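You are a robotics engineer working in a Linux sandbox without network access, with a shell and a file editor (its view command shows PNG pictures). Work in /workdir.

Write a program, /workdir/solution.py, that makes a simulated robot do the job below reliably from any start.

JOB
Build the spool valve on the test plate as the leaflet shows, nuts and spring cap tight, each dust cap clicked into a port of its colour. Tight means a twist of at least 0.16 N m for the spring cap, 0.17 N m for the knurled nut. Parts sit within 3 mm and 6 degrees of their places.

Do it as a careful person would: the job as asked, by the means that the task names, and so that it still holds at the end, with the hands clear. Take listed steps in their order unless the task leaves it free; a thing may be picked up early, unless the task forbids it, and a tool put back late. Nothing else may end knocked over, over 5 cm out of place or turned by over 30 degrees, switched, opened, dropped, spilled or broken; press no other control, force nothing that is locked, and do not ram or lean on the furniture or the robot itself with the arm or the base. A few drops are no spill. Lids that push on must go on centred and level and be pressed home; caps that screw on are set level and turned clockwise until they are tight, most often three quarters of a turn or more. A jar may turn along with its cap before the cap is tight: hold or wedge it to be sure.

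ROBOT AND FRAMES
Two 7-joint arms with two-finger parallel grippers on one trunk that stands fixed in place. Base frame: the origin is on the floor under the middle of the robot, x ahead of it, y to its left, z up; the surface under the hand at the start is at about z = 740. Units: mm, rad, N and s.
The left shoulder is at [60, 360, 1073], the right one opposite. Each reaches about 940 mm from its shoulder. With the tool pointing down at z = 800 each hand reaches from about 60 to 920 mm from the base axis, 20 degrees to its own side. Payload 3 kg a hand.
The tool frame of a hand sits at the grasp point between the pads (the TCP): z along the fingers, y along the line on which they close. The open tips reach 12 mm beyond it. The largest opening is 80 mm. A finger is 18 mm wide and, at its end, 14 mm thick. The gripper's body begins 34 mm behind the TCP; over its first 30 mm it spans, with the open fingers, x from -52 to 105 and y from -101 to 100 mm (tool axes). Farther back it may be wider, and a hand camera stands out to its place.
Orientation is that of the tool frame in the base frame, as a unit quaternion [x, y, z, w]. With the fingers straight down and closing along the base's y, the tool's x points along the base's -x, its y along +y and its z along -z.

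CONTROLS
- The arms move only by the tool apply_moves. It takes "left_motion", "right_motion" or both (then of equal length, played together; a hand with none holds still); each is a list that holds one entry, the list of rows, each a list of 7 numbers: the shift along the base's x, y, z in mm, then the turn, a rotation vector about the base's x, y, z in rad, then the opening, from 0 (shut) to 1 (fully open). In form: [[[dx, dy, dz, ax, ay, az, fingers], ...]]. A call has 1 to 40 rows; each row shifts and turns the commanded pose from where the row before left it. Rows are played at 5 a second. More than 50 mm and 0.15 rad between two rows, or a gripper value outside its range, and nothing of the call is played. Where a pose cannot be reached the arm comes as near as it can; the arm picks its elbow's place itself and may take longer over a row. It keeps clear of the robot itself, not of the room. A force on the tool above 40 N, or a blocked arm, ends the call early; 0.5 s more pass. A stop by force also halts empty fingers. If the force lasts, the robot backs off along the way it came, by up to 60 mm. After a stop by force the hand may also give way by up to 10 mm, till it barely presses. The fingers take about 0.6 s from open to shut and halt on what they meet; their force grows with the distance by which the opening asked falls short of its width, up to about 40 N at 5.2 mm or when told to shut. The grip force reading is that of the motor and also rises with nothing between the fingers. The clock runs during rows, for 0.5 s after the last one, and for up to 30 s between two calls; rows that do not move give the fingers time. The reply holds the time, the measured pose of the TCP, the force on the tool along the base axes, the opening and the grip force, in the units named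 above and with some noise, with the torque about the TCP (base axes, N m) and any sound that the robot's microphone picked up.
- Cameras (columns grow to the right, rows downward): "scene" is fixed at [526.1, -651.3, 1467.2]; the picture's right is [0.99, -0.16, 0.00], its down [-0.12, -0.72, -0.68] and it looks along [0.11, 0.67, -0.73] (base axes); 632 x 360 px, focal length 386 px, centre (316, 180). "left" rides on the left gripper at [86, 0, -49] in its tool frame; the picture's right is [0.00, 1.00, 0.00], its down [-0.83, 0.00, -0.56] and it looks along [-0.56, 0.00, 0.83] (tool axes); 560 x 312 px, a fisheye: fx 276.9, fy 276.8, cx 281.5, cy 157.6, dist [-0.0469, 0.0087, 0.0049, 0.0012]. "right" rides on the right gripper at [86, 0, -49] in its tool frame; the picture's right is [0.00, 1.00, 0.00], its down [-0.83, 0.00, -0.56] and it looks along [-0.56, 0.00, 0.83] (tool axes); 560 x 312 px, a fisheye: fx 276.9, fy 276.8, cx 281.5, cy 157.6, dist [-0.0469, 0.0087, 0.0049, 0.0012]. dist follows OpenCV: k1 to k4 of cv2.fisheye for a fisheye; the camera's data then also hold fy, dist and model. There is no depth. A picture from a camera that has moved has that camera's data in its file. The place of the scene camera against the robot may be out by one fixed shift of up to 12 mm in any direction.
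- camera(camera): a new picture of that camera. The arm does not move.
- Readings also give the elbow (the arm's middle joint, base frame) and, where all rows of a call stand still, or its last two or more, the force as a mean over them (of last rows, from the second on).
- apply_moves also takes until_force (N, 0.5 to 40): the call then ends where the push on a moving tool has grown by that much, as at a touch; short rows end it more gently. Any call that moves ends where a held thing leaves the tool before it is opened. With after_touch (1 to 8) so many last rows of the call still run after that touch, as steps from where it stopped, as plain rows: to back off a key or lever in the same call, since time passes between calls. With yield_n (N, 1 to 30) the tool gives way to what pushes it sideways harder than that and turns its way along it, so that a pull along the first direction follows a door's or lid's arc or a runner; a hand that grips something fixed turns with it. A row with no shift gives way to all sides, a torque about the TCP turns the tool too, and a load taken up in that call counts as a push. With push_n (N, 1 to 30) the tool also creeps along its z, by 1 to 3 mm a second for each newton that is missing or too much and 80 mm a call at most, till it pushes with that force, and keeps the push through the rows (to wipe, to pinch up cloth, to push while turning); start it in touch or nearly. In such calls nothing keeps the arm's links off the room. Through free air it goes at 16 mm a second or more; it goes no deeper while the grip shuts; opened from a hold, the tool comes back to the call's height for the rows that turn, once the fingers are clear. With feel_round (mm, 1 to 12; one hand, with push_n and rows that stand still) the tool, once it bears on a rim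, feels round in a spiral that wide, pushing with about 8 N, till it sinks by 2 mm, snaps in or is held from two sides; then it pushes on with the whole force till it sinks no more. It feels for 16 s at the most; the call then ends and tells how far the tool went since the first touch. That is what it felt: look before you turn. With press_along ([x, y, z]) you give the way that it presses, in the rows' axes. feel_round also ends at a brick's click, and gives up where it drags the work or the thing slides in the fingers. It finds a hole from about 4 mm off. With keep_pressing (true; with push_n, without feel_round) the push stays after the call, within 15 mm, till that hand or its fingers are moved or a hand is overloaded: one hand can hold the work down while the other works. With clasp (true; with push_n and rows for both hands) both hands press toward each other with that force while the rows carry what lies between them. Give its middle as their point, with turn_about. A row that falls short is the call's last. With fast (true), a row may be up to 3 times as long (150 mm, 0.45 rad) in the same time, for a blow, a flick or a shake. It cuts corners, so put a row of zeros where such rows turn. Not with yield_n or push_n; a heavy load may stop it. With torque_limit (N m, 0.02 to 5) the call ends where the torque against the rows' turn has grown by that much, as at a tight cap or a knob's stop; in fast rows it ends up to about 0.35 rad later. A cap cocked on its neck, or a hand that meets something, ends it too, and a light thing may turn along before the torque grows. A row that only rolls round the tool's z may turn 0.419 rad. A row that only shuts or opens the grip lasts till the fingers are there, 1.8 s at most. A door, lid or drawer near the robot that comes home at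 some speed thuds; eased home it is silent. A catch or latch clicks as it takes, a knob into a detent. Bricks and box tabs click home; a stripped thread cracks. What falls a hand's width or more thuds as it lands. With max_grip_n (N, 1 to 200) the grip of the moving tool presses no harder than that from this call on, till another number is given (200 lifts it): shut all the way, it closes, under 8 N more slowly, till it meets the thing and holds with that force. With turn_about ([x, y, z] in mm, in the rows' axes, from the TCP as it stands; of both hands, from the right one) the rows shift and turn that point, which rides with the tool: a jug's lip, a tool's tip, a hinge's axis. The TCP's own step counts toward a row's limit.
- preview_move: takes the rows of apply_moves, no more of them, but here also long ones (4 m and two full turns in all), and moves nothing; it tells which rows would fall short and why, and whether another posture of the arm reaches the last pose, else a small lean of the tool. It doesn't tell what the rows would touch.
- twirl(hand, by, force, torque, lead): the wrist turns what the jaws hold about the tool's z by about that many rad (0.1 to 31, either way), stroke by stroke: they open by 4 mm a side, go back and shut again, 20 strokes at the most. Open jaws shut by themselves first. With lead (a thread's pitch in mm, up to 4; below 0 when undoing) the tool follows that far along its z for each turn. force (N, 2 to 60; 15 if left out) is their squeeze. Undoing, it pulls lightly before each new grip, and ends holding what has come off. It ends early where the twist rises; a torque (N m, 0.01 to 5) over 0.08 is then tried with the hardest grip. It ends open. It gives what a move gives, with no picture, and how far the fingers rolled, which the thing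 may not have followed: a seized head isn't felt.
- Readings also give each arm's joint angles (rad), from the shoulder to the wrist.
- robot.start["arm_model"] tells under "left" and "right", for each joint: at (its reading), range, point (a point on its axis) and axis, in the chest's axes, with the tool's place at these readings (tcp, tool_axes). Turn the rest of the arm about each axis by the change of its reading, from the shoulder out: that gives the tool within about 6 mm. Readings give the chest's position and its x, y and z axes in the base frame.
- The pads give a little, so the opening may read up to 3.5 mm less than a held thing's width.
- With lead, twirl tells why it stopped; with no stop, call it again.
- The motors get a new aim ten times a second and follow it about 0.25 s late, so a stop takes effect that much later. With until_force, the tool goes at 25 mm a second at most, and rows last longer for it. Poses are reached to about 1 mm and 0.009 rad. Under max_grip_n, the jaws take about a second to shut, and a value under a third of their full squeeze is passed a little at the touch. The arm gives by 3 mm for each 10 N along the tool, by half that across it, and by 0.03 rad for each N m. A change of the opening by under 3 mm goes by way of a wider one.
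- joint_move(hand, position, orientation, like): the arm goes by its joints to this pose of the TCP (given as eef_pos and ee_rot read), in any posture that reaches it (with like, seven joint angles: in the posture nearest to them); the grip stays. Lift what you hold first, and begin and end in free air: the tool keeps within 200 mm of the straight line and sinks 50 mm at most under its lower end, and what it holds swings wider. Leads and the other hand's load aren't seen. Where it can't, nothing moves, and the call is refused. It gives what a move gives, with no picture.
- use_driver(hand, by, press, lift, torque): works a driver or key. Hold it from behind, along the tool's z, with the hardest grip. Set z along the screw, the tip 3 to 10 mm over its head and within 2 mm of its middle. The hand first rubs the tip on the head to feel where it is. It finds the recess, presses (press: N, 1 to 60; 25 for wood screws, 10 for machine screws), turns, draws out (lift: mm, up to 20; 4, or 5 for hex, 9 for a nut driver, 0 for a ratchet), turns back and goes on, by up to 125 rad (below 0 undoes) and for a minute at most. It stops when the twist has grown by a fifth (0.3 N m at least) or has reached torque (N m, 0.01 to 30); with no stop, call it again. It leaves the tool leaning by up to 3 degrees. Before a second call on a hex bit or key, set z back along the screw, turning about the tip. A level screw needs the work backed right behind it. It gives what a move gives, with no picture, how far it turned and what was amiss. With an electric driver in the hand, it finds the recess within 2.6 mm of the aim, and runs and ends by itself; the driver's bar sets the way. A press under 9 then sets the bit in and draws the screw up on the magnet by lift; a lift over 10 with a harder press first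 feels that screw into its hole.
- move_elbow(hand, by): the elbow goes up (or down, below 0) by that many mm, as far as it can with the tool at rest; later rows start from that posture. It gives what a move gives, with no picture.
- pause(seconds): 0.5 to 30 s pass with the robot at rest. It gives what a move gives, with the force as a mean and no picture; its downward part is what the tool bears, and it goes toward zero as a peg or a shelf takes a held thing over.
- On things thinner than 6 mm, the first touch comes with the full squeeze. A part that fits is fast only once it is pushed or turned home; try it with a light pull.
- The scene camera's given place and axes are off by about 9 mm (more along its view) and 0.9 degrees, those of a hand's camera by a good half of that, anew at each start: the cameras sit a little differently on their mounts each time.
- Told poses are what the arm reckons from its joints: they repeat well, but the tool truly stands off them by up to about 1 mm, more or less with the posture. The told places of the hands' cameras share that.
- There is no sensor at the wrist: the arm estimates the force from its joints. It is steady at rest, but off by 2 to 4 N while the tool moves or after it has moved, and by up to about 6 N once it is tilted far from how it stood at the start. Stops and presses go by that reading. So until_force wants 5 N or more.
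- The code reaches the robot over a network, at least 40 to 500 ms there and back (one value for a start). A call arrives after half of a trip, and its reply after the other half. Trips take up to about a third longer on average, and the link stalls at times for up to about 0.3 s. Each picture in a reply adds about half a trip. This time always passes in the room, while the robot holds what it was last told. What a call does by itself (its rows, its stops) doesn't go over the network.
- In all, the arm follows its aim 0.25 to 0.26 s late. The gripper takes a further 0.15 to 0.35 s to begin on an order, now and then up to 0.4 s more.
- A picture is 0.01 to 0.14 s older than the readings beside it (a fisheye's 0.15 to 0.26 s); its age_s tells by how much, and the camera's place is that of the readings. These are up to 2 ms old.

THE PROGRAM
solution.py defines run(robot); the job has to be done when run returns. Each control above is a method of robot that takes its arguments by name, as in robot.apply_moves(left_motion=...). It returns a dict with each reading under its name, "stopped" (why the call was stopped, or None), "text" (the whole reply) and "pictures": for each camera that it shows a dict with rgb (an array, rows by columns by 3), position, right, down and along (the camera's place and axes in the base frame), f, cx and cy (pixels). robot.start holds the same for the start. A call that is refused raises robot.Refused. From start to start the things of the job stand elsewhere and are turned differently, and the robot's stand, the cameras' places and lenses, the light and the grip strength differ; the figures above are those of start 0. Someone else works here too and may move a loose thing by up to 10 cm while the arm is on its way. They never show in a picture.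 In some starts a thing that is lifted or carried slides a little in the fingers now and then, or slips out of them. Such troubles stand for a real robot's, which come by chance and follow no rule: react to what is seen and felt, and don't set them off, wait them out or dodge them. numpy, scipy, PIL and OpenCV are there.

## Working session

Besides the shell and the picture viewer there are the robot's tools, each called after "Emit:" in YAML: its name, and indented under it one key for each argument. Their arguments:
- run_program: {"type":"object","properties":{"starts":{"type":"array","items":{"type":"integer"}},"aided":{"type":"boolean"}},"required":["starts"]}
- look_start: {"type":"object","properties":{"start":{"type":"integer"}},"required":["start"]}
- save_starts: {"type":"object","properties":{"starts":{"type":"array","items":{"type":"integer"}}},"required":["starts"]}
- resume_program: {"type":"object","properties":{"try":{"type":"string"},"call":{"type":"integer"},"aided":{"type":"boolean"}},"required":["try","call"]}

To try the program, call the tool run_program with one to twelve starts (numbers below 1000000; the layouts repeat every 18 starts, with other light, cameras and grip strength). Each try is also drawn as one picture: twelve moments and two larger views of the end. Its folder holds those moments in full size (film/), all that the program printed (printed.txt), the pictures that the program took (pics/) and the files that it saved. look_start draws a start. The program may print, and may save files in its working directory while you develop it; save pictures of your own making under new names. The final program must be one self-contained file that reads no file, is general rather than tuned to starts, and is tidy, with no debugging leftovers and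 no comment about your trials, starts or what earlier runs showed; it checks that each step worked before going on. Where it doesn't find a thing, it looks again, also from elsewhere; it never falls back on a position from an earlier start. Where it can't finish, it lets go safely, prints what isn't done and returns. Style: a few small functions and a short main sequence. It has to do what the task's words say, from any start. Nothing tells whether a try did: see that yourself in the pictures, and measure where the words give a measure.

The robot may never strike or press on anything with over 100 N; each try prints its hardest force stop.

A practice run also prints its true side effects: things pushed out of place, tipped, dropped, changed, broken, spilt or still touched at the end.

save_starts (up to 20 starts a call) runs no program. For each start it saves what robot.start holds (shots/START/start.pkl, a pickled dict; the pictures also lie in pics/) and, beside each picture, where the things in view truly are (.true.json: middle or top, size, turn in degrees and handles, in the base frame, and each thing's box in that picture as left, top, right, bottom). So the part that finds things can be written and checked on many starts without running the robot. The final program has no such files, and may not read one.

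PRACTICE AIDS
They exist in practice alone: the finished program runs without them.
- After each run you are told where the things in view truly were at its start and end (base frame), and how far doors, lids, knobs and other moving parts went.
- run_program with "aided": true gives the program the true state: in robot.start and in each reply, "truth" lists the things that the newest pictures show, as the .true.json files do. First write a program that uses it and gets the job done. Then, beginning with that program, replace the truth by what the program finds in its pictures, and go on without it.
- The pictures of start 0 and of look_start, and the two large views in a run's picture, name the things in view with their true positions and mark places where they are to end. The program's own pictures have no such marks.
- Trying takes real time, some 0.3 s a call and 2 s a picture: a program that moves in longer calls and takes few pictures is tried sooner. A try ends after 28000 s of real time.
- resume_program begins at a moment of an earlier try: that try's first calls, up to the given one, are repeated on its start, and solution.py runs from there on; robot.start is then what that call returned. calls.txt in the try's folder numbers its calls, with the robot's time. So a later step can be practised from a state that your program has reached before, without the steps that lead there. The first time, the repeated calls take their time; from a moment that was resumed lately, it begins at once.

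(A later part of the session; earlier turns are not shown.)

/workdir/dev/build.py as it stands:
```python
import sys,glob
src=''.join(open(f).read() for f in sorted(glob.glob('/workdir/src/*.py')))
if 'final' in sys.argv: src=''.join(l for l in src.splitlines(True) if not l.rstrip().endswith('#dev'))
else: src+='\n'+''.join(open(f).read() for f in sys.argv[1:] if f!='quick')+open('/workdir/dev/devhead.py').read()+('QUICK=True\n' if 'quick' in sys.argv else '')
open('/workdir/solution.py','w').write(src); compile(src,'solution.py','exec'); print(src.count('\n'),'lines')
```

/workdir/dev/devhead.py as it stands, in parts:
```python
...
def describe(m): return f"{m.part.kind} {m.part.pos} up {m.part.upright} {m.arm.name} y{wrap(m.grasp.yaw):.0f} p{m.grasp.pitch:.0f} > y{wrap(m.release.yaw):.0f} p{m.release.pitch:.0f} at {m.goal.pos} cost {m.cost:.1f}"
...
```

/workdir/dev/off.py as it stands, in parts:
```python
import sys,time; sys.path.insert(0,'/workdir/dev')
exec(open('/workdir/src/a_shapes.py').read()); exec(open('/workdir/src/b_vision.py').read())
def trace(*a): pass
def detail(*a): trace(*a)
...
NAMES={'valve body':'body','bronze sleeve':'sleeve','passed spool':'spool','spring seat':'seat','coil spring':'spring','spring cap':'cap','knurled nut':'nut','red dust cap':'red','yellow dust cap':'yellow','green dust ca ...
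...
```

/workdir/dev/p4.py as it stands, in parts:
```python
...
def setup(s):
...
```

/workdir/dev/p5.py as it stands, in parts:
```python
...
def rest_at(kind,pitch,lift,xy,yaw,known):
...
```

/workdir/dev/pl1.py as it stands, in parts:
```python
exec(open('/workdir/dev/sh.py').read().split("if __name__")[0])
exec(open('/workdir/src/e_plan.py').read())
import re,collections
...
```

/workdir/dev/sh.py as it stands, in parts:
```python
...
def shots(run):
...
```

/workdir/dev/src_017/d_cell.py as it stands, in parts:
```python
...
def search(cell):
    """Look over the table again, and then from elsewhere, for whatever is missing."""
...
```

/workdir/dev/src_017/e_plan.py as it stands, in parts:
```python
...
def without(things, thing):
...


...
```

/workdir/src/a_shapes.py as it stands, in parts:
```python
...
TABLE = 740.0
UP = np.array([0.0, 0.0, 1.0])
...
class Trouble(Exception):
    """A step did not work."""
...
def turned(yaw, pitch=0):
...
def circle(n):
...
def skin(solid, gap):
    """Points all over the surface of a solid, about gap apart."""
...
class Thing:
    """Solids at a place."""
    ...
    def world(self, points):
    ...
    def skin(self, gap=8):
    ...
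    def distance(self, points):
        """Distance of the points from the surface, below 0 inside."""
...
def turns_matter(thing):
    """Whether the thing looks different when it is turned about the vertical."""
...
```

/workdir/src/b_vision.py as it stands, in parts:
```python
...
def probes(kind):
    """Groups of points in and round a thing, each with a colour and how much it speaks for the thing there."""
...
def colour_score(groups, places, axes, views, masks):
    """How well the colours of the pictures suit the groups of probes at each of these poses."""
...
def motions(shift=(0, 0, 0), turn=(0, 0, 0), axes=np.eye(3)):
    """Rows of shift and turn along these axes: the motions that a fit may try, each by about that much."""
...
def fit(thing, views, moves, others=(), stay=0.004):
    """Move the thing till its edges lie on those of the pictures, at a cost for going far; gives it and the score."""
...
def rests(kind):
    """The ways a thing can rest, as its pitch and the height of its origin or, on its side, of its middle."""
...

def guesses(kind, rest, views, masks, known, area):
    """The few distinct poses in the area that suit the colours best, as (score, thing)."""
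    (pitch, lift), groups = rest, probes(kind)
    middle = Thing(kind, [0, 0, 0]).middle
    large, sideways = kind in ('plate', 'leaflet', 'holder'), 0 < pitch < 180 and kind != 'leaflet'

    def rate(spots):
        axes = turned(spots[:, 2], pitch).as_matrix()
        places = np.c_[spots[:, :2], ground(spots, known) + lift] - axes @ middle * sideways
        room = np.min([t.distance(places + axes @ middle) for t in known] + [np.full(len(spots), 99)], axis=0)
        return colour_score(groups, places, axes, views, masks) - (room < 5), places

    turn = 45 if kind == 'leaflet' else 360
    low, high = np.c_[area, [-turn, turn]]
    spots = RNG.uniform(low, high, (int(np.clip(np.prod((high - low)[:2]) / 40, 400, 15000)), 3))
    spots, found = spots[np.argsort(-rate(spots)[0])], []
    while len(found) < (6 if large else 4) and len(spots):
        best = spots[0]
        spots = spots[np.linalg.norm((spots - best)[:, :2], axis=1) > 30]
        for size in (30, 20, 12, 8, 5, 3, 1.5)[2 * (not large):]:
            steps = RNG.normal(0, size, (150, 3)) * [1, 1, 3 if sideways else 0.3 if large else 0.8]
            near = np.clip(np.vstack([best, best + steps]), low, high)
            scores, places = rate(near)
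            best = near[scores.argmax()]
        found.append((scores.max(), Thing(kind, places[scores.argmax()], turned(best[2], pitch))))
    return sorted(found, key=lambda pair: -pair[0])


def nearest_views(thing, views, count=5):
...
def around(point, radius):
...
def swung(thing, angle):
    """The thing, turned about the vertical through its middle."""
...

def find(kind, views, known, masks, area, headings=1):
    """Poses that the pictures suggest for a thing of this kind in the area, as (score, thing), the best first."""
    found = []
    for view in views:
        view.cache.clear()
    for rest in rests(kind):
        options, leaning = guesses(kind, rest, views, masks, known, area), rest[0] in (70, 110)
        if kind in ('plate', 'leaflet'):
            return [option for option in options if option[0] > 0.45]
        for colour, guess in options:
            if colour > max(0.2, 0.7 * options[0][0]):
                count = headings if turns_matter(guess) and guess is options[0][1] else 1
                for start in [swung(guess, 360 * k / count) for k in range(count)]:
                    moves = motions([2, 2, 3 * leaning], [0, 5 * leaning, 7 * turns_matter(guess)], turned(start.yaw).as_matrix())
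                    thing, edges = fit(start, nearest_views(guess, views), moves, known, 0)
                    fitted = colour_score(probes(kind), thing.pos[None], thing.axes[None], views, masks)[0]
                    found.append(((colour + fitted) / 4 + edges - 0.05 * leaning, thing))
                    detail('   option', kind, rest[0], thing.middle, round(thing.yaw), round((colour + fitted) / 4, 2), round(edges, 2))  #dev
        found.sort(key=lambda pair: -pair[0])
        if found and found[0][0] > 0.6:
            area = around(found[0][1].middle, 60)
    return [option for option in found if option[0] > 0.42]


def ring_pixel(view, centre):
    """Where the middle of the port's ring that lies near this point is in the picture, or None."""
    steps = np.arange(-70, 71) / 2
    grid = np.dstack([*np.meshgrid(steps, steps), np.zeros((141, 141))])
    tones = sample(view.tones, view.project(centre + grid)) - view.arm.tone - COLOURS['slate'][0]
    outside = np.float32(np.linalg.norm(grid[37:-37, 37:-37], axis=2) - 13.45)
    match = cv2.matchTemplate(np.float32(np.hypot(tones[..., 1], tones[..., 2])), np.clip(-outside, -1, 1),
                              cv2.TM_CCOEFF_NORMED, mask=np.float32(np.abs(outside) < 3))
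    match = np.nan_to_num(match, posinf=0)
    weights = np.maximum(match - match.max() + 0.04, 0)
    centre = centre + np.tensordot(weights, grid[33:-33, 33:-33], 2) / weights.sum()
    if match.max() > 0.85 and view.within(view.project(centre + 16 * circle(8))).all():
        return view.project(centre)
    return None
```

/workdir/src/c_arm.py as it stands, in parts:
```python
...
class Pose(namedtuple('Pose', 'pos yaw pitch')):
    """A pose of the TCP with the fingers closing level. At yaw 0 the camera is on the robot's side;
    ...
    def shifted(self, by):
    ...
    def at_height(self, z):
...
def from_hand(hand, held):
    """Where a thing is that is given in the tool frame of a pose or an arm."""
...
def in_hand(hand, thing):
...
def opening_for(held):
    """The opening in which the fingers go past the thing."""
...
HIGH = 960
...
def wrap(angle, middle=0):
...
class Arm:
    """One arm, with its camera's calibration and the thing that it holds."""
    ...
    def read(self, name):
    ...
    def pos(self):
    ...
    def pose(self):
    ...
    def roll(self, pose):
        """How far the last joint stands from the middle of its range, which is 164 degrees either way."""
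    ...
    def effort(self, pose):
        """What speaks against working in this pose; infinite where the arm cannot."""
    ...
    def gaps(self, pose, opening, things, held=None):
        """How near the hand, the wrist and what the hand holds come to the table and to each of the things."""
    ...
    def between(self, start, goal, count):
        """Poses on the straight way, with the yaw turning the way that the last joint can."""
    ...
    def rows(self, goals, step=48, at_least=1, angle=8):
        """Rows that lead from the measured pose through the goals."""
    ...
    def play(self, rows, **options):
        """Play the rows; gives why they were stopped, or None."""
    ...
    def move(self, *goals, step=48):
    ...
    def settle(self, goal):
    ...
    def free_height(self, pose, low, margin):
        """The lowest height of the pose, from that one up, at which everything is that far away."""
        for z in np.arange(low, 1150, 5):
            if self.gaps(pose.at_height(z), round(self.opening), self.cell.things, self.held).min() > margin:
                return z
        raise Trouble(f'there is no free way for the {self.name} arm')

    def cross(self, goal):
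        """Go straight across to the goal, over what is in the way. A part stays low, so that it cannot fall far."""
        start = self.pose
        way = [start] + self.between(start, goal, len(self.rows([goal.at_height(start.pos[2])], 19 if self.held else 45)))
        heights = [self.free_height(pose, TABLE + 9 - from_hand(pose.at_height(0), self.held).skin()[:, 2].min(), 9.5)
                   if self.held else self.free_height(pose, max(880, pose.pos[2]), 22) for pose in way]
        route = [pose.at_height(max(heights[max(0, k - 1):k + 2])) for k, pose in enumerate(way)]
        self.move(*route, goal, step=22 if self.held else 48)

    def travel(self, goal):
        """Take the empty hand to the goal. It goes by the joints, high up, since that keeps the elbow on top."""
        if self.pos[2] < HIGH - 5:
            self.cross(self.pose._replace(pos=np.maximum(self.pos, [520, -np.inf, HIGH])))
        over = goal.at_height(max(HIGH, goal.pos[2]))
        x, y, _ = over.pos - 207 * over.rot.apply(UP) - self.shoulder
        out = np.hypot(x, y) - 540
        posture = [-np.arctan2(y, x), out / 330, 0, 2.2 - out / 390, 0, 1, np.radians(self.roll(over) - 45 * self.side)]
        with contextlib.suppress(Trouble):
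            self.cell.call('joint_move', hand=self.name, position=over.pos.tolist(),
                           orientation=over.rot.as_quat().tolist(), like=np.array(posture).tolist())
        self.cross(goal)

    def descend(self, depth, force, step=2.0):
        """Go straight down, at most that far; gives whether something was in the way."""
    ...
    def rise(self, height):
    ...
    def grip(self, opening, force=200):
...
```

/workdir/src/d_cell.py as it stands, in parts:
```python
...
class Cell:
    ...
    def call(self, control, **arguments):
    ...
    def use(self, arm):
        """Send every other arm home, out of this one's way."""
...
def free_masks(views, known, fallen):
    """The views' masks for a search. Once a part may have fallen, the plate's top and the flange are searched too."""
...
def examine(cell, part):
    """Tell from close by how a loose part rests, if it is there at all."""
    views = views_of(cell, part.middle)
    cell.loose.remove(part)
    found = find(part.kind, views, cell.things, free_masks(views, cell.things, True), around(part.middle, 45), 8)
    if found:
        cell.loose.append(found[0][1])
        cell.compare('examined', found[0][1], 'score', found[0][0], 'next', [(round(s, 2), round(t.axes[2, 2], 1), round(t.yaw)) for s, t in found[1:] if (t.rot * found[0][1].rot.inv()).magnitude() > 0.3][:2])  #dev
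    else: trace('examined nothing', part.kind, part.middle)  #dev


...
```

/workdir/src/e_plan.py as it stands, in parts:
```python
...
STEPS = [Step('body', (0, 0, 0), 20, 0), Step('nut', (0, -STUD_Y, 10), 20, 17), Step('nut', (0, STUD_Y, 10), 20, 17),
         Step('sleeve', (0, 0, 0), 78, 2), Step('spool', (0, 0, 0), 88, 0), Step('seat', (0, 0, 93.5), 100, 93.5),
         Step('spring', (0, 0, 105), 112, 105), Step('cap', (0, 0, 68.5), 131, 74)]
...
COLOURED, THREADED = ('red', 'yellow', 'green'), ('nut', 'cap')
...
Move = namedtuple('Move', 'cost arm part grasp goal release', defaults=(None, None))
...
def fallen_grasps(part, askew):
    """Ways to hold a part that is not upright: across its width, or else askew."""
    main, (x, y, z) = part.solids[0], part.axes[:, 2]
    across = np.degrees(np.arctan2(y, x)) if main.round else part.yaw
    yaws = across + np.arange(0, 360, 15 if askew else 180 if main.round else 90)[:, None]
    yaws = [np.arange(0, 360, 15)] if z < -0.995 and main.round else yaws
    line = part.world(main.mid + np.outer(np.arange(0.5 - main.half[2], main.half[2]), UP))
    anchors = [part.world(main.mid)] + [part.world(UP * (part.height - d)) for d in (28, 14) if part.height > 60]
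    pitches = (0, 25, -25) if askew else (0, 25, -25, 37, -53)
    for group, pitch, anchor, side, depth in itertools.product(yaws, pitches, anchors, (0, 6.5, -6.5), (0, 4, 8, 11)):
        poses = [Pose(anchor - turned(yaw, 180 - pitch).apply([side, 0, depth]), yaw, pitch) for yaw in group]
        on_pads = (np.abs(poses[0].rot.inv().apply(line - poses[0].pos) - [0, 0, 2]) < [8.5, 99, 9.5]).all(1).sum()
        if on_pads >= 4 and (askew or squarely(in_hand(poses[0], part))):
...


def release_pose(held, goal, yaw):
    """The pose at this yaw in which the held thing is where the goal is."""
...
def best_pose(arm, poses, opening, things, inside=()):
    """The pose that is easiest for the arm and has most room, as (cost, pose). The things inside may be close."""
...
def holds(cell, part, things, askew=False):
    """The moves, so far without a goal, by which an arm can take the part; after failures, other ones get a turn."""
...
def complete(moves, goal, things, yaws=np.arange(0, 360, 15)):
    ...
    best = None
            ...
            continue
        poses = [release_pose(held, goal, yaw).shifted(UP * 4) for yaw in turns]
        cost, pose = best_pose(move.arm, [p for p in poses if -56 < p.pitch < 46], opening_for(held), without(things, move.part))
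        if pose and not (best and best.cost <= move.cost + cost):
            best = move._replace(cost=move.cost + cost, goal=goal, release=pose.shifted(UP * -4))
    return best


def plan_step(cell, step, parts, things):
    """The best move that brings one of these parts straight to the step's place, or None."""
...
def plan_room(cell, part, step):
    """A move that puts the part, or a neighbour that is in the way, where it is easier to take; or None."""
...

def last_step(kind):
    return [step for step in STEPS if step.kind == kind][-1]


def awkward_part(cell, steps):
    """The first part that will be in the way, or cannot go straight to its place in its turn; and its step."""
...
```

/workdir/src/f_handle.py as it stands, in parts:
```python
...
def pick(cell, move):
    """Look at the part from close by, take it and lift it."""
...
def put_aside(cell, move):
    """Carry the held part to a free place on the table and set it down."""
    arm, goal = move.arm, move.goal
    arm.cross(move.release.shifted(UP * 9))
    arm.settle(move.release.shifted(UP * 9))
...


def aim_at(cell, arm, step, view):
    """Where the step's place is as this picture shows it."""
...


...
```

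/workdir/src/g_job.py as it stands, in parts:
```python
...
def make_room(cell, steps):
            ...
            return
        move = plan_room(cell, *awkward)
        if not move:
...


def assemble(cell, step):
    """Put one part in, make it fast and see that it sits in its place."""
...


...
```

```bash
cd /workdir && sed -i '1s/.*/exec(open("\/workdir\/dev\/p5.py").read().split("\\ndef job")[0])/' dev/p6.py && OMP_NUM_THREADS=1 timeout 570 python3 dev/p6.py 0 80
```

```text
True 16 L9 spring t90 at [136.  27. -15.] y44 ['spring l p25>25 askew c4.0 t90', 'spring l p37>-53 c4.2 t0'] 6s
True 20 L16 sleeve t90 at [ 82.  35. -11.] y-33 ['sleeve r p-25>-25 askew c6.6 t90', 'sleeve l p-53>37 c4.9 t0'] 12s
False 24 L6 sleeve t90 at [ 57.  30. -11.] y84 ['NONE'] 26s
False 28 L11 yellow t180 at [-124.   45.  -14.] y103 ['yellow l p0>0 c2.2 t180', 'yellow r p0>0 c1.3 t180', 'yellow r p0>0 c1.3 t180', 'yellow r p0>0 c1.3 t180', 'yellow r p0>0 c1.3 t180', 'yellow r p0>0 c1.3 t180', 'yellow r p0>0 c1.3 
True 32 L15 nut t90 at [-32.  72.  12.] y67 ['nut l p0>0 askew c2.5 t90'] 8s
True 33 L15 seat t90 at [-38.  68.  14.] y-107 ['seat l p0>0 askew c2.4 t90', 'seat r p37>-53 c3.4 t0'] 12s
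True 38 L4 seat t90 at [ -8. 135. -11.] y-22 ['seat l p0>0 askew c1.7 t90', 'seat r p0>0 c2.1 t90', 'seat l p37>-53 c3.9 t0'] 22s
True 40 L10 red t90 at [ 48. -97. -15.] y83 ['red r p0>0 askew c3.9 t90', 'red l p37>-53 c2.9 t0'] 7s
False 41 L11 green t180 at [  10. -146.  -14.] y-54 ['green r p0>0 c1.6 t180', 'green r p0>0 c1.3 t180', 'green r p0>0 c1.3 t180', 'green r p0>0 c1.3 t180', 'green r p0>0 c1.3 t180', 'green r p0>0 c1.3 t180', 'green r p0>0 c1.3 t180'] 5
True 45 L16 spring t90 at [-19.  93.  10.] y4 ['spring l p0>0 askew c2.0 t90', 'spring r p-53>37 c4.5 t0'] 11s
True 46 L9 yellow t90 at [-112.   27.  -15.] y-63 ['yellow l p0>0 askew c2.9 t90', 'yellow r p37>-53 c3.4 t0'] 12s
True 47 L1 red t90 at [ -99. -114.  -15.] y-65 ['red r p0>0 askew c3.1 t90', 'red r p37>-53 c3.4 t0'] 10s
False 56 L6 red t90 at [130.  37. -15.] y16 ['NONE'] 2s
True 57 L1 red t90 at [ 50.  90. -15.] y-38 ['red l p0>0 askew c2.7 t90', 'red l p-53>37 c4.0 t0'] 8s
True 63 L8 spring t90 at [ 54. -93. -15.] y-45 ['spring l p0>0 askew c5.2 t90', 'spring l p-53>37 c4.2 t0'] 6s
True 65 L3 body t90 at [ -37. -192.   -3.] y-80 ['body r p25>25 askew c8.6 t90', 'body r p37>-53 c2.8 t0'] 18s
False 74 L3 yellow t180 at [ 50. -34. -14.] y-173 ['NONE'] 13s
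True 76 L10 yellow t90 at [ 11. 118. -15.] y-69 ['yellow l p0>0 askew c4.8 t90'] 6s
True 79 L1 green t90 at [-113.   -7.  -15.] y43 ['green l p0>0 askew c3.1 t90', 'green l p37>-53 c4.5 t0'] 10s
75 solved
```

```bash
cd /workdir && cat > dev/tmp.py <<'EOF'
exec(open('/workdir/dev/p6.py').read().split("if __name__")[0])
cell=setup(11); p=rest_at('red',180,22,(520,50),30,[]); cell.loose=[p]
H=holds(cell,p,cell.things); print([(m.arm.name[0],m.grasp.pitch,round(m.grasp.yaw),round(m.cost,1)) for m in H if abs(m.grasp.pitch)>30])
for m in H:
  if abs(m.grasp.pitch)>30:
    for yaw in (135,-135,180):
        rot=turned(yaw,90); goal=Thing('red',np.array([480,0,749.7])-rot.apply(UP*11),rot); held=in_hand(m.grasp,p)
        for t in (yaw,yaw+180):
            r=release_pose(held,goal,t).shifted(UP*4)
            if -56<r.pitch<46: print(m.arm.name,m.grasp.pitch,yaw,wrap(t),round(r.pitch),r.pos[2].round(1),m.arm.effort(r).round(1) if m.arm.effort(r)<99 else 'inf',m.arm.gaps(r,28,[]))
EOF
OMP_NUM_THREADS=1 python3 dev/tmp.py
```

```text
[('l', 37, 345, np.float64(3.8)), ('r', 37, 15, np.float64(4.2)), ('l', -53, 195, np.float64(4.3)), ('r', -53, 165, np.float64(4.4)), ('l', -53, 210, np.float64(4.6)), ('r', -53, 165, np.float64(4.7))]
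left 37 135 -45 -53 755.1 0.6 [0.28]
left 37 -135 45 -53 755.1 2.7 [0.28]
left 37 180 0 -53 755.1 0.7 [0.28]
right 37 135 -45 -53 755.1 2.7 [0.28]
right 37 -135 45 -53 755.1 0.6 [0.28]
right 37 180 0 -53 755.1 0.7 [0.28]
left -53 135 135 37 756.2 3.5 [-1.26]
left -53 -135 -135 37 756.2 0.2 [-1.26]
left -53 180 -180 37 756.2 1.0 [-1.26]
right -53 135 135 37 756.2 0.2 [-1.26]
right -53 -135 -135 37 756.2 3.5 [-1.26]
right -53 180 -180 37 756.2 1.0 [-1.26]
left -53 135 135 37 758.6 3.5 [1.14]
left -53 -135 -135 37 758.6 0.2 [1.14]
left -53 180 -180 37 758.6 1.0 [1.14]
right -53 135 135 37 758.6 0.2 [1.14]
right -53 -135 -135 37 758.6 3.5 [1.14]
right -53 180 -180 37 758.6 1.0 [1.14]
```

```bash
cd /workdir && cat > dev/ed.py <<'EOF'
def sub(p, a, b, new):
    p='/workdir/src/'+p; s=open(p).read(); i=s.index(a); j=s.index(b,i) if b else len(s); open(p,'w').write(s[:i]+new+s[j:])
def rep(p, old, new):
    p='/workdir/src/'+p; s=open(p).read(); assert s.count(old)==1,(p,old,s.count(old)); open(p,'w').write(s.replace(old,new))
EOF
python3 - <<'EOF'
exec(open('/workdir/dev/ed.py').read())
p='e_plan.py'
rep(p,"        poses = [release_pose(held, goal, yaw).shifted(UP * 4) for yaw in turns]\n","        slack = UP * (4 if goal.upright else 7)\n        poses = [release_pose(held, goal, yaw).shifted(slack) for yaw in turns]\n")
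rep(p,"release=pose.shifted(UP * -4))","release=pose.shifted(-slack))")
rep(p,"[part.world(UP * (part.height - d)) for d in (28, 14) if part.height > 60]","[part.world(UP * z) for z in (14, part.height - 28, part.height - 14) if part.height > 60]")
rep(p,'''def last_step(kind):''','''def plan_shove(cell, part):
    """A move that pushes a lying part along its length, with shut fingers, till it can be taken; or None."""
    others = without(cell.things, part)
    for length, way in itertools.product((40, 80, 120, 160), part.axes[:, 2] * [[1, 1, 0], [-1, -1, 0]]):
        path = [Thing(part.kind, part.pos + way * far, part.rot) for far in range(0, length + 1, 20)]
        free = all(thing.distance(each.skin()).min() > -2.5 for thing in others for each in path)
        if np.linalg.norm(way) < 0.8 or not free or not holds(cell, path[-1], others):
            continue
        behind, heading = part.middle - way * (part.height / 2 + 19) + 7 * UP, np.degrees(np.arctan2(way[1], way[0]))
        for pitch, arm, turn in itertools.product((0, 25, -25, -45), cell.arms, (90, -90)):
            poses = [Pose(behind + way * far, heading + turn, pitch) for far in np.linspace(0, length + 5, 12)]
            if all(best_pose(arm, [pose], 0, others)[1] for pose in poses):
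                return Move(0, arm, part, poses[0], path[-1], poses[-1])
    return None


def last_step(kind):''')
p='f_handle.py'
rep(p,'''def aim_at(''','''def shove(cell, move):
    """Push the part along, and see where it has got to."""
    arm = move.arm
    cell.use(arm)
    arm.grip(0)
    arm.travel(move.grasp.shifted(UP * 40))
    arm.settle(move.grasp.shifted(UP * 40))
    if not arm.descend(40, 7, step=4):
        arm.play(arm.rows([move.release], step=5), until_force=12)
    cell.loose[cell.loose.index(move.part)] = move.goal
    arm.rise(60)
    examine(cell, move.goal)


def aim_at(''')
p='g_job.py'
sub(p,"        move = plan_room(cell, *awkward)","def assemble",'''        if move := plan_room(cell, *awkward):
            trace('ASIDE', describe(move))  #dev
            pick(cell, move)
            put_aside(cell, move)
        elif move := plan_shove(cell, awkward[0]):
            trace('ASIDE', describe(move), 'SHOVE')  #dev
            shove(cell, move)
        else:
            cell.loose.remove(awkward[0])
            raise Trouble(f'there is no way to take the {awkward[0].kind}')


''')
p='c_arm.py'
sub(p,"    def cross(self, goal):","    def travel",'''    def route(self, *corners):
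        """Poses through the corners, over what is in the way. A part stays low, so that it cannot fall far."""
        way = [corners[0]]
        for corner in corners[1:]:
            length = np.linalg.norm((corner.pos - way[-1].pos)[:2]) + 2 * abs(self.roll(corner) - self.roll(way[-1]))
            way += self.between(way[-1], corner, int(length // (20 if self.held else 45)) + 1)
        heights = [self.free_height(pose, TABLE + 9 - from_hand(pose.at_height(0), self.held).skin()[:, 2].min(), 9.5)
                   if self.held else self.free_height(pose, max(880, pose.pos[2]), 22) for pose in way]
        return [pose.at_height(max(heights[max(0, k - 1):k + 2])) for k, pose in enumerate(way)]

    def carry(self, goal):
        """Take the held part to the goal, round things rather than over them."""
        start = self.pose
        middle, aside = self.between(start, goal, 2)[0], np.cross(UP, goal.pos - start.pos)
        bends = [middle.shifted(aside * far / (np.linalg.norm(aside) + 20)) for far in (80, -80, 160, -160)]
        routes = [self.route(start, bend, goal) for bend in [middle] + [b for b in bends if self.effort(b) < np.inf]]
        lowest = min(pose.pos[2] for route in routes for pose in route)
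        self.move(*min(routes, key=lambda route: sum(pose.pos[2] - lowest + 10 for pose in route)), goal, step=22)

''')
rep(p,"            self.cross(self.pose._replace(pos=np.maximum(self.pos, [520, -np.inf, HIGH])))\n","            self.move(*self.route(self.pose, self.pose._replace(pos=np.maximum(self.pos, [520, -np.inf, HIGH]))))\n")
rep(p,"        self.cross(goal)\n","        self.move(*self.route(self.pose, goal.at_height(max(self.pos[2], goal.pos[2]))), goal)\n")
s=open('/workdir/src/f_handle.py').read(); open('/workdir/src/f_handle.py','w').write(s.replace('arm.cross(','arm.carry('))
EOF
cat > dev/p7.py <<'EOF'
exec(open('/workdir/dev/p4.py').read().split("\ndef job")[0])
def job(s):
    cell=setup(s); out=f'{s}: '; tot=np.zeros(2)
    while x:=awkward_part(cell,STEPS):
        m=plan_room(cell,*x); cell.loose.remove(m.part); cell.loose.append(m.goal)
    t0=time.time()
    for step in STEPS:
        m=plan_step(cell,step,cell.loose,cell.things); cell.loose.remove(m.part); arm=m.arm
        st=m.grasp.shifted(UP*9); cell.reading={arm.name+'_eef_pos':st.pos,arm.name+'_ee_rot':st.rot.as_quat()}; arm.held=in_hand(m.grasp,m.part); arm.opening=0
        goal=m.release.shifted(UP*(step.meets-step.place[2]+14)); R=[]; arm.move=lambda *g,step: R.append(g)
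        arm.carry(goal); R.append(arm.route(st,goal))
        h=[np.array([from_hand(p,arm.held).pos[2]-TABLE for p in r]) for r in R]
        out+=f'{step.kind[:3]} {(h[1]>60).sum()}/{len(h[1])}>{(h[0]>60).sum()}/{len(h[0])} '
        if step.kind=='nut' or step.kind in COLOURED: tot+=[(h[1]>75).sum(),(h[0]>75).sum()]
        arm.held=None; cell.fixed.append(m.goal)
    return out+f' {tot} {time.time()-t0:.0f}s'
from multiprocessing import Pool
with Pool(2) as P:
    for o in P.imap(job,[int(a) for a in sys.argv[1:]] or range(18)): print(o,flush=True)
EOF
python3 dev/build.py && OMP_NUM_THREADS=1 timeout 570 python3 dev/p7.py
```

```text
1438 lines
0: bod 0/14>0/18 nut 8/27>8/31 nut 10/16>9/24 sle 5/14>7/16 spo 6/13>5/22 sea 9/13>10/14 spr 8/11>6/16 cap 6/15>7/18 red 10/24>8/30 yel 11/18>8/22 yel 15/17>0/27 gre 0/12>0/14  [44. 19.] 29s
1: bod 9/17>5/20 nut 8/30>8/33 nut 9/15>9/16 sle 6/9>7/10 spo 4/18>5/20 sea 11/14>8/23 spr 6/19>7/22 cap 6/10>7/14 red 10/26>8/32 yel 0/10>0/14 yel 0/20>0/22 gre 0/5>0/6  [17. 14.] 24s
2: bod 0/15>0/19 nut 0/15>0/17 nut 7/24>6/32 sle 4/13>5/14 spo 4/20>5/22 sea 8/15>9/16 spr 6/20>7/21 cap 6/10>7/12 red 9/24>10/26 yel 6/12>0/17 yel 4/12>0/16 gre 0/16>0/20  [25. 10.] 30s
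3: bod 0/18>0/21 nut 8/29>0/37 nut 11/26>11/33 sle 4/11>5/16 spo 4/15>5/16 sea 8/11>9/12 spr 6/17>7/18 cap 6/21>8/24 red 11/19>8/22 yel 8/27>5/33 yel 22/23>17/32 gre 0/9>0/11  [48. 36.] 33s
4: bod 0/9>0/10 nut 8/16>0/21 nut 8/25>8/32 sle 7/13>8/14 spo 6/11>8/14 sea 6/17>7/18 spr 11/15>8/25 cap 6/20>7/22 red 19/20>20/24 yel 11/24>8/32 yel 10/17>0/27 gre 0/15>0/19  [45. 30.] 34s
5: bod 0/22>0/26 nut 0/30>0/33 nut 9/18>9/20 sle 4/12>5/14 spo 6/16>7/17 sea 6/12>8/14 spr 11/13>8/23 cap 8/17>9/19 red 11/21>8/24 yel 12/17>8/25 yel 0/21>0/24 gre 0/22>0/24  [26. 20.] 24s
6: bod 0/21>0/24 nut 0/15>0/16 nut 8/24>8/32 sle 6/9>7/10 spo 6/20>7/22 sea 6/14>6/15 spr 8/12>6/17 cap 6/9>7/10 red 17/20>10/29 yel 11/19>8/22 yel 21/23>24/27 gre 0/7>0/8  [54. 40.] 30s
7: bod 14/30>0/33 nut 8/30>7/33 nut 8/20>8/24 sle 6/11>7/12 spo 6/15>7/16 sea 5/11>6/12 spr 8/13>7/18 cap 7/12>7/16 red 11/23>8/26 yel 9/27>9/28 yel 21/22>19/32 gre 0/13>0/17  [47. 40.] 32s
8: bod 0/16>0/18 nut 0/14>0/16 nut 8/31>8/34 sle 5/15>5/25 spo 6/14>5/23 sea 9/14>7/18 spr 8/14>9/19 cap 5/7>6/8 red 10/26>0/33 yel 0/22>0/25 yel 3/15>0/19 gre 0/11>0/12  [14.  0.] 25s
9: bod 0/28>0/29 nut 0/9>0/10 nut 8/29>8/32 sle 6/18>6/22 spo 4/17>5/19 sea 7/12>7/21 spr 6/13>7/16 cap 5/21>6/22 red 8/20>5/30 yel 0/8>0/13 yel 0/20>0/22 gre 16/17>16/21  [30. 26.] 28s
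10: bod 11/20>0/28 nut 0/13>0/15 nut 7/22>3/31 sle 6/20>7/21 spo 4/16>7/20 sea 6/11>7/12 spr 9/19>7/22 cap 6/9>7/10 red 11/20>9/28 yel 11/18>8/27 yel 5/13>0/17 gre 0/12>0/17  [31. 17.] 27s
11: bod 0/17>0/21 nut 8/12>0/18 nut 9/15>9/18 sle 6/25>7/31 spo 5/18>5/22 sea 10/12>11/13 spr 6/18>7/20 cap 5/21>7/32 red 8/14>0/24 yel 5/10>0/15 yel 0/19>0/20 gre 0/10>0/15  [25.  3.] 28s
12: bod 0/17>0/18 nut 9/28>8/31 nut 8/17>0/27 sle 4/16>5/17 spo 6/21>7/22 sea 5/13>6/14 spr 5/21>6/22 cap 6/12>8/14 red 10/27>7/33 yel 8/27>5/34 yel 0/10>0/12 gre 12/17>0/26  [40. 12.] 33s
13: bod 0/10>0/12 nut 8/23>0/33 nut 0/15>0/19 sle 7/13>8/14 spo 6/19>7/20 sea 6/22>7/28 spr 6/20>6/28 cap 4/18>6/20 red 8/26>6/33 yel 8/18>0/27 yel 0/15>0/19 gre 12/16>6/26  [28. 11.] 26s
14: bod 0/19>0/20 nut 0/30>0/33 nut 9/19>0/29 sle 4/14>5/16 spo 6/15>7/18 sea 6/15>6/18 spr 8/15>7/23 cap 7/11>8/12 red 10/20>8/23 yel 17/22>0/30 yel 9/27>0/35 gre 0/7>0/8  [43.  7.] 32s
15: bod 0/11>0/12 nut 5/30>0/38 nut 7/12>0/23 sle 4/17>5/20 spo 6/15>7/18 sea 7/17>8/18 spr 6/12>8/14 cap 5/13>6/14 red 11/19>6/27 yel 9/19>0/27 yel 7/13>0/17 gre 0/15>0/20  [33.  5.] 27s
16: bod 7/30>7/36 nut 8/17>0/26 nut 9/24>7/32 sle 5/15>6/16 spo 6/15>5/18 sea 6/13>6/16 spr 5/11>6/13 cap 5/22>6/27 red 10/14>6/23 yel 13/25>0/28 yel 12/17>0/21 gre 0/20>0/28  [48.  6.] 29s
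17: bod 0/26>0/35 nut 8/26>0/36 nut 14/21>6/25 sle 4/13>5/14 spo 6/20>6/23 sea 12/15>12/19 spr 6/17>7/20 cap 6/10>7/12 red 10/20>8/27 yel 11/13>8/22 yel 21/22>19/33 gre 0/16>0/18  [47. 40.] 36s
```

```bash
cd /workdir && python3 - <<'EOF'
exec(open('/workdir/dev/ed.py').read())
p='c_arm.py'
sub(p,"    def carry(self, goal):","    def travel",'''    def carry(self, goal):
        """Take the held part to the goal, round things rather than over them."""
        bends = [goal.shifted(by) for by in np.vstack([circle(7) * 100, circle(7) * -200])]
        routes = [self.route(self.pose, bend, goal) for bend in [goal] + [b for b in bends if self.effort(b) < np.inf]]
        lowest = min(pose.pos[2] for route in routes for pose in route)
        self.move(*min(routes, key=lambda route: sum(pose.pos[2] - lowest + 10 for pose in route)), goal, step=22)

''')
rep(p,"np.arange(low, 1150, 5)","np.arange(low, 1150, 13)")
EOF
OMP_NUM_THREADS=1 timeout 570 python3 dev/p7.py 0 3 4 6 7 9 13 17
```

```text
0: bod 6/14>5/17 nut 12/27>3/30 nut 10/16>13/22 sle 6/14>5/18 spo 4/13>5/20 sea 10/13>7/17 spr 8/11>7/14 cap 7/15>6/22 red 10/24>0/42 yel 11/18>4/37 yel 15/17>0/30 gre 0/12>0/14  [44.  3.] 33s
3: bod 9/18>4/22 nut 11/29>3/31 nut 11/26>3/40 sle 4/11>5/16 spo 4/15>5/18 sea 9/11>11/15 spr 6/17>7/20 cap 6/21>8/24 red 11/19>0/40 yel 8/27>0/31 yel 22/23>9/42 gre 0/9>0/12  [48.  8.] 34s
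4: bod 4/9>4/10 nut 12/16>9/26 nut 8/25>3/34 sle 7/13>8/16 spo 4/11>5/15 sea 6/17>8/22 spr 11/15>7/31 cap 6/20>8/25 red 19/20>13/40 yel 11/24>0/40 yel 10/17>0/22 gre 0/15>0/18  [45. 13.] 31s
6: bod 10/21>5/24 nut 3/15>3/18 nut 8/24>3/33 sle 6/9>8/12 spo 4/20>5/23 sea 6/14>7/16 spr 8/12>7/15 cap 6/9>7/12 red 17/20>8/35 yel 11/19>0/38 yel 21/23>27/35 gre 0/7>0/9  [54. 30.] 28s
7: bod 20/30>10/35 nut 10/30>8/32 nut 14/20>9/22 sle 6/11>8/13 spo 4/15>5/20 sea 6/11>7/13 spr 8/13>7/17 cap 7/12>8/15 red 11/23>0/41 yel 9/27>0/33 yel 21/22>13/44 gre 0/13>0/16  [47. 19.] 32s
9: bod 11/28>11/30 nut 3/9>4/11 nut 10/29>3/39 sle 6/18>6/22 spo 4/17>5/20 sea 7/12>8/16 spr 6/13>8/15 cap 5/21>6/23 red 8/20>0/32 yel 0/8>0/13 yel 0/20>0/24 gre 16/17>18/21  [30. 17.] 30s
13: bod 4/10>4/12 nut 11/23>3/33 nut 8/15>3/18 sle 8/13>8/14 spo 4/19>5/25 sea 6/22>5/32 spr 7/20>5/24 cap 4/18>7/23 red 8/26>0/34 yel 9/18>0/21 yel 0/15>0/18 gre 12/16>9/22  [28.  9.] 25s
17: bod 13/26>10/28 nut 12/26>3/30 nut 17/21>10/33 sle 4/13>6/15 spo 4/20>6/23 sea 12/15>8/21 spr 6/17>7/21 cap 6/10>6/12 red 12/20>0/39 yel 11/13>4/28 yel 21/22>12/44 gre 0/16>0/19  [47. 21.] 37s
```

```bash
cd /workdir && python3 - <<'EOF'
exec(open('/workdir/dev/ed.py').read())
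p='b_vision.py'
sub(p,"def find(kind","def ring_pixel",'''def find(kind, views, known, masks, area, close=False):
    """Poses that the pictures suggest for a thing of this kind in the area, as (score, thing), the best first.
    In close pictures, it is tried at all headings and also propped up at a slant."""
    def rated(colour, start, slant):
        turn = [slant * (kind == 'body'), slant, 7 * turns_matter(start) or slant]
        moves = motions([2, 2, slant / 3], turn, turned(start.yaw).as_matrix())
        thing, edges = fit(start, nearest_views(start, views), moves, known, 0)
        fitted = colour_score(probes(kind), thing.pos[None], thing.axes[None], views, masks)[0]
        detail('   option', kind, rest[0], thing.middle, round(thing.yaw), round((colour + fitted) / 4, 2), round(edges, 2), slant, np.degrees(np.arccos(thing.axes[2, 2].clip(-1, 1))).round())  #dev
        return (colour + fitted) / 4 + edges - 0.05 * bool(slant), thing

    found = []
    for view in views:
        view.cache.clear()
    for rest in rests(kind):
        options = guesses(kind, rest, views, masks, known, area)
        if kind in ('plate', 'leaflet'):
            return [option for option in options if option[0] > 0.45]
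        (most, best), slant = options[0], 6 * (rest[0] in (70, 110))
        options = [(colour, guess) for colour, guess in options if colour > max(0.2, 0.7 * most)]
        if close and options and turns_matter(best):
            options += [(most, swung(best, angle)) for angle in range(45, 360, 45)]
        options = sorted((rated(colour, guess, slant) for colour, guess in options), key=score_of, reverse=True)
        found += options + [rated(most, thing, 12) for _, thing in options[:2] if close]
        found.sort(key=score_of, reverse=True)
        if found and found[0][0] > 0.6:
            area = around(found[0][1].middle, 60)
    return [option for option in found if option[0] > 0.42]


''')
rep(p,"    return sorted(found, key=lambda pair: -pair[0])\n","    return sorted(found, key=score_of, reverse=True)\n")
rep(p,"def guesses(","""def score_of(option):
    return option[0]


def guesses(""")
rep('d_cell.py',"around(part.middle, 45), 8)","around(part.middle, 45), close=True)")
EOF
cat > dev/o8.py <<'EOF'
import re
exec(open('/workdir/dev/sh.py').read().split("if __name__")[0]); exec(open('/workdir/src/d_cell.py').read())
def cases(pat):
    for d in sorted(glob.glob(f'/workdir/runs/{pat}')):
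        for l in open(d+'/log.txt'):
            if m:=re.search(r'\[(\d+)\] examined (\w+) \[(.*?)\].*\] tilt (\d+) yaw',l): yield d.split('/')[-1],int(m[1]),m[2],np.array(m[3].split(),float),int(m[4])
def job(c):
    global trace
    run,n,kind,pos,tilt=c; S=shots(run); V=[view(p) for p in S[n-2:n+1]]; t0=time.time()
    th=V[-1].things; part=min([t for t in th if t.kind==kind],key=lambda t:np.linalg.norm(t.pos-pos)); known=without(th,part)
    O=[]; trace=lambda *a:O.append(a)
    F=find(kind,V,known,free_masks(V,known,True),around(part.middle,45),True)
    T=[t for p in S[n-2:n+1] for t in p['truth'] if NAMES[t['name']]==kind]; tr=min(T,key=lambda t:np.linalg.norm(t['centre']-part.middle))
    tl=lambda t:np.degrees(np.arccos(t.axes[2,2].clip(-1,1)))
    if not F: return f'{run} {n} {kind} NONE tilt {tilt}',True
    s,t=F[0]; e=np.linalg.norm(t.middle-tr['centre']); dt=abs(tl(t)-tilt); dt=min(dt,abs(180-tl(t)-tilt)) if kind in('sleeve','spring') else dt
    rival=[(s2,round(tl(t2)),round(wrap(t2.yaw-t.yaw))) for s2,t2 in F if t2.axes[:,2]@t.axes[:,2]<.97 and (kind not in('sleeve','spring') or t2.axes[:,2]@t.axes[:,2]>-.97)][:1]
    return f'{run[4:]} {n} {kind} true {tilt} est {tl(t):.0f} err {e:.1f} score {s:.2f} '+''.join(f'rival {s-r[0]:.2f} t{r[1]} dy{r[2]}' for r in rival)+f' {time.time()-t0:.0f}s', e>3 or dt>4 or tilt%90>2 or bool(rival and s-rival[0][0]<.03)
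if __name__=='__main__':
  from multiprocessing import Pool
  n=0
  with Pool(2) as P:
    for o,odd in P.imap(job,[c for c in cases(sys.argv[1]) if len(sys.argv)<3 or c[2] in sys.argv[2:]]):
        n+=1
        if odd: print(o,flush=True)
  print(n,'cases')
EOF
python3 dev/build.py && OMP_NUM_THREADS=1 timeout 570 python3 dev/o8.py '021_start*'
```

```text
1446 lines
start12 39 nut true 101 est 101 err 0.8 score 0.74 rival 0.00 t51 dy-6 3s
start15 93 seat true 0 est 0 err 0.8 score 0.99 rival 0.01 t179 dy115 3s
start15 135 cap true 89 est 88 err 0.9 score 0.55 rival 0.10 t90 dy-82 7s
start15 213 green true 180 est 1 err 8.1 score 0.94 rival 0.07 t180 dy-157 2s
start2 117 seat true 138 est 137 err 0.7 score 0.77 rival 0.10 t137 dy-102 4s
start5 22 seat true 0 est 0 err 1.3 score 0.94 rival 0.01 t178 dy-123 3s
start6 39 body true 100 est 101 err 0.9 score 0.66 rival 0.12 t168 dy0 17s
start6 56 body true 100 est 101 err 0.8 score 0.66 rival 0.11 t165 dy0 17s
start6 72 body true 100 est 100 err 1.0 score 0.71 rival 0.15 t165 dy0 18s
start6 88 body true 100 est 101 err 0.9 score 0.72 rival 0.16 t166 dy180 17s
start6 105 body true 100 est 101 err 0.5 score 0.71 rival 0.14 t165 dy0 17s
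36 cases
```

```bash
cd /workdir && python3 - <<'EOF'
exec(open('/workdir/dev/ed.py').read())
p='b_vision.py'
rep(p,"        return (colour + fitted) / 4 + edges - 0.05 * bool(slant), thing\n","        return (colour + fitted) / 4 + edges - bool(slant) * (0.05 + 0.03 * unsupported(thing, known)), thing\n")
rep(p,"def guesses(",'''def unsupported(thing, known):
    """By how much, beyond what may be error, the thing hangs in the air or sticks in something."""
    points = thing.skin(4)
    gap = min([points[:, 2].min() - TABLE] + [other.distance(points).min() for other in known])
    return max(0, abs(gap) - 1.5)


def guesses(''')
EOF
OMP_NUM_THREADS=1 timeout 570 python3 dev/o8.py '021_start*' nut seat green yellow red spring sleeve cap;  OMP_NUM_THREADS=1 timeout 570 python3 dev/o8.py '018_start*'
```

```text
start12 39 nut true 101 est 51 err 3.1 score 0.75 rival 0.00 t101 dy5 3s
start15 135 cap true 89 est 90 err 0.9 score 0.56 rival 0.11 t90 dy-88 6s
start2 117 seat true 138 est 137 err 0.7 score 0.79 rival 0.11 t137 dy-119 4s
29 cases
0 cases
```

```bash
cd /workdir && cat > dev/x3.py <<'EOF'
import os
DROP = dict(left=None, done=set(), rng=np.random.default_rng(os.getpid()))
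_play, _assemble = Arm.play, assemble
def play(self, rows, **options):
    if self.held and DROP['left'] is not None and self.opening == 0 and 'max_grip_n' not in options:
        if 'until_force' in options: DROP['left'] = int(DROP['rng'].integers(0, 2))
        if len(rows) > DROP['left']:
            rows = [list(r) for r in rows[:DROP['left'] + 2]]
            for r in rows[-2:]: r[6] = opening_for(self.held) / 80
            DROP['left'] = None
            _play(self, rows); self.cell.call('pause', seconds=1.0); self.grip(0); trace('DROPPED', self.held.kind, from_hand(self, self.held).pos)
            return 'dropped'
        DROP['left'] -= len(rows)
    return _play(self, rows, **options)
def assemble(cell, step):
    DROP['left'] = None
    if step not in DROP['done'] and DROP['rng'].random() < 0.55: DROP['left'] = int(DROP['rng'].integers(8, 40))
    DROP['done'].add(step)
    try: return _assemble(cell, step)
    finally: DROP['left'] = None
Arm.play = play
EOF
cat > dev/rc.py <<'EOF'
import sys,re,glob
# recovery story of runs
for d in sorted(glob.glob(f'/workdir/runs/{sys.argv[1]}'),key=lambda d:int(d.split('start')[-1])):
    L=open(d+'/log.txt').read().split('\n'); out=''; P=None; drop=False
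    for l in L:
        if l.count(' ')<2: continue
        t=l.split('s/')[0]; l=l.split(' ',2)[2].strip(); w=l.split()
        if l.startswith('calibrated'): P=[float(x) for x in re.search(r'\[(.*)\]',l)[1].split()][6:9]
        loc=lambda: ','.join(f'{float(x)-p:.0f}' for x,p in zip(re.search(r'[a-z] \[(.*?)\]',l)[1].split(),P))
        if l.startswith('DROPPED'): out+=f'\n  {t} drop {w[1]}@{loc()}:'; drop=True
        elif 'TROUBLE' in l:
            if not drop: out+=f'\n  {t} '+re.sub(r'did not get to \[.*?\]: stopped in row|; the commanded.*|TROUBLE the|\(\w+ hand\):','',l)[:70]+':'
            drop=False
        elif ' examined ' in ' '+l and 'nothing' in l: out+=f' [{w[2]} NOTHING]'
        elif ' examined ' in l:
            m=re.search(r'tilt ([\d.]+)(?: err \[(.*?)\] tilt (\d+))?',l); e=max(abs(float(x)) for x in m[2].split()) if m[2] else 0
            out+=f' [{w[0][1:-1]} {w[2]}@{loc()} t{float(m[1]):.0f}'+(f'/{m[3]}' if m[3] and abs(float(m[1])-int(m[3]))>4 else '')+(f' e{e:.0f}' if e>3 else '')+']'
        elif l.startswith('ASIDE'): m=re.search(r'(left|right).*?p(-?\d+) > y-?\d+ p(-?\d+)',l); out+=f" {'SHOVE' if 'SHOVE' in l else 'aside'} {w[1]} {m[2]}>{m[3]}"
        elif 'leant' in l or 'passed its limit' in l: out+=' HARD'
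        elif 'Error' in l: out+=l
    print('==',d.split('/')[-1],sum('] placed ' in l for l in L),'placed',L[-2][:40],out)
EOF
python3 dev/build.py quick dev/x3.py
```

```text
1475 lines
```

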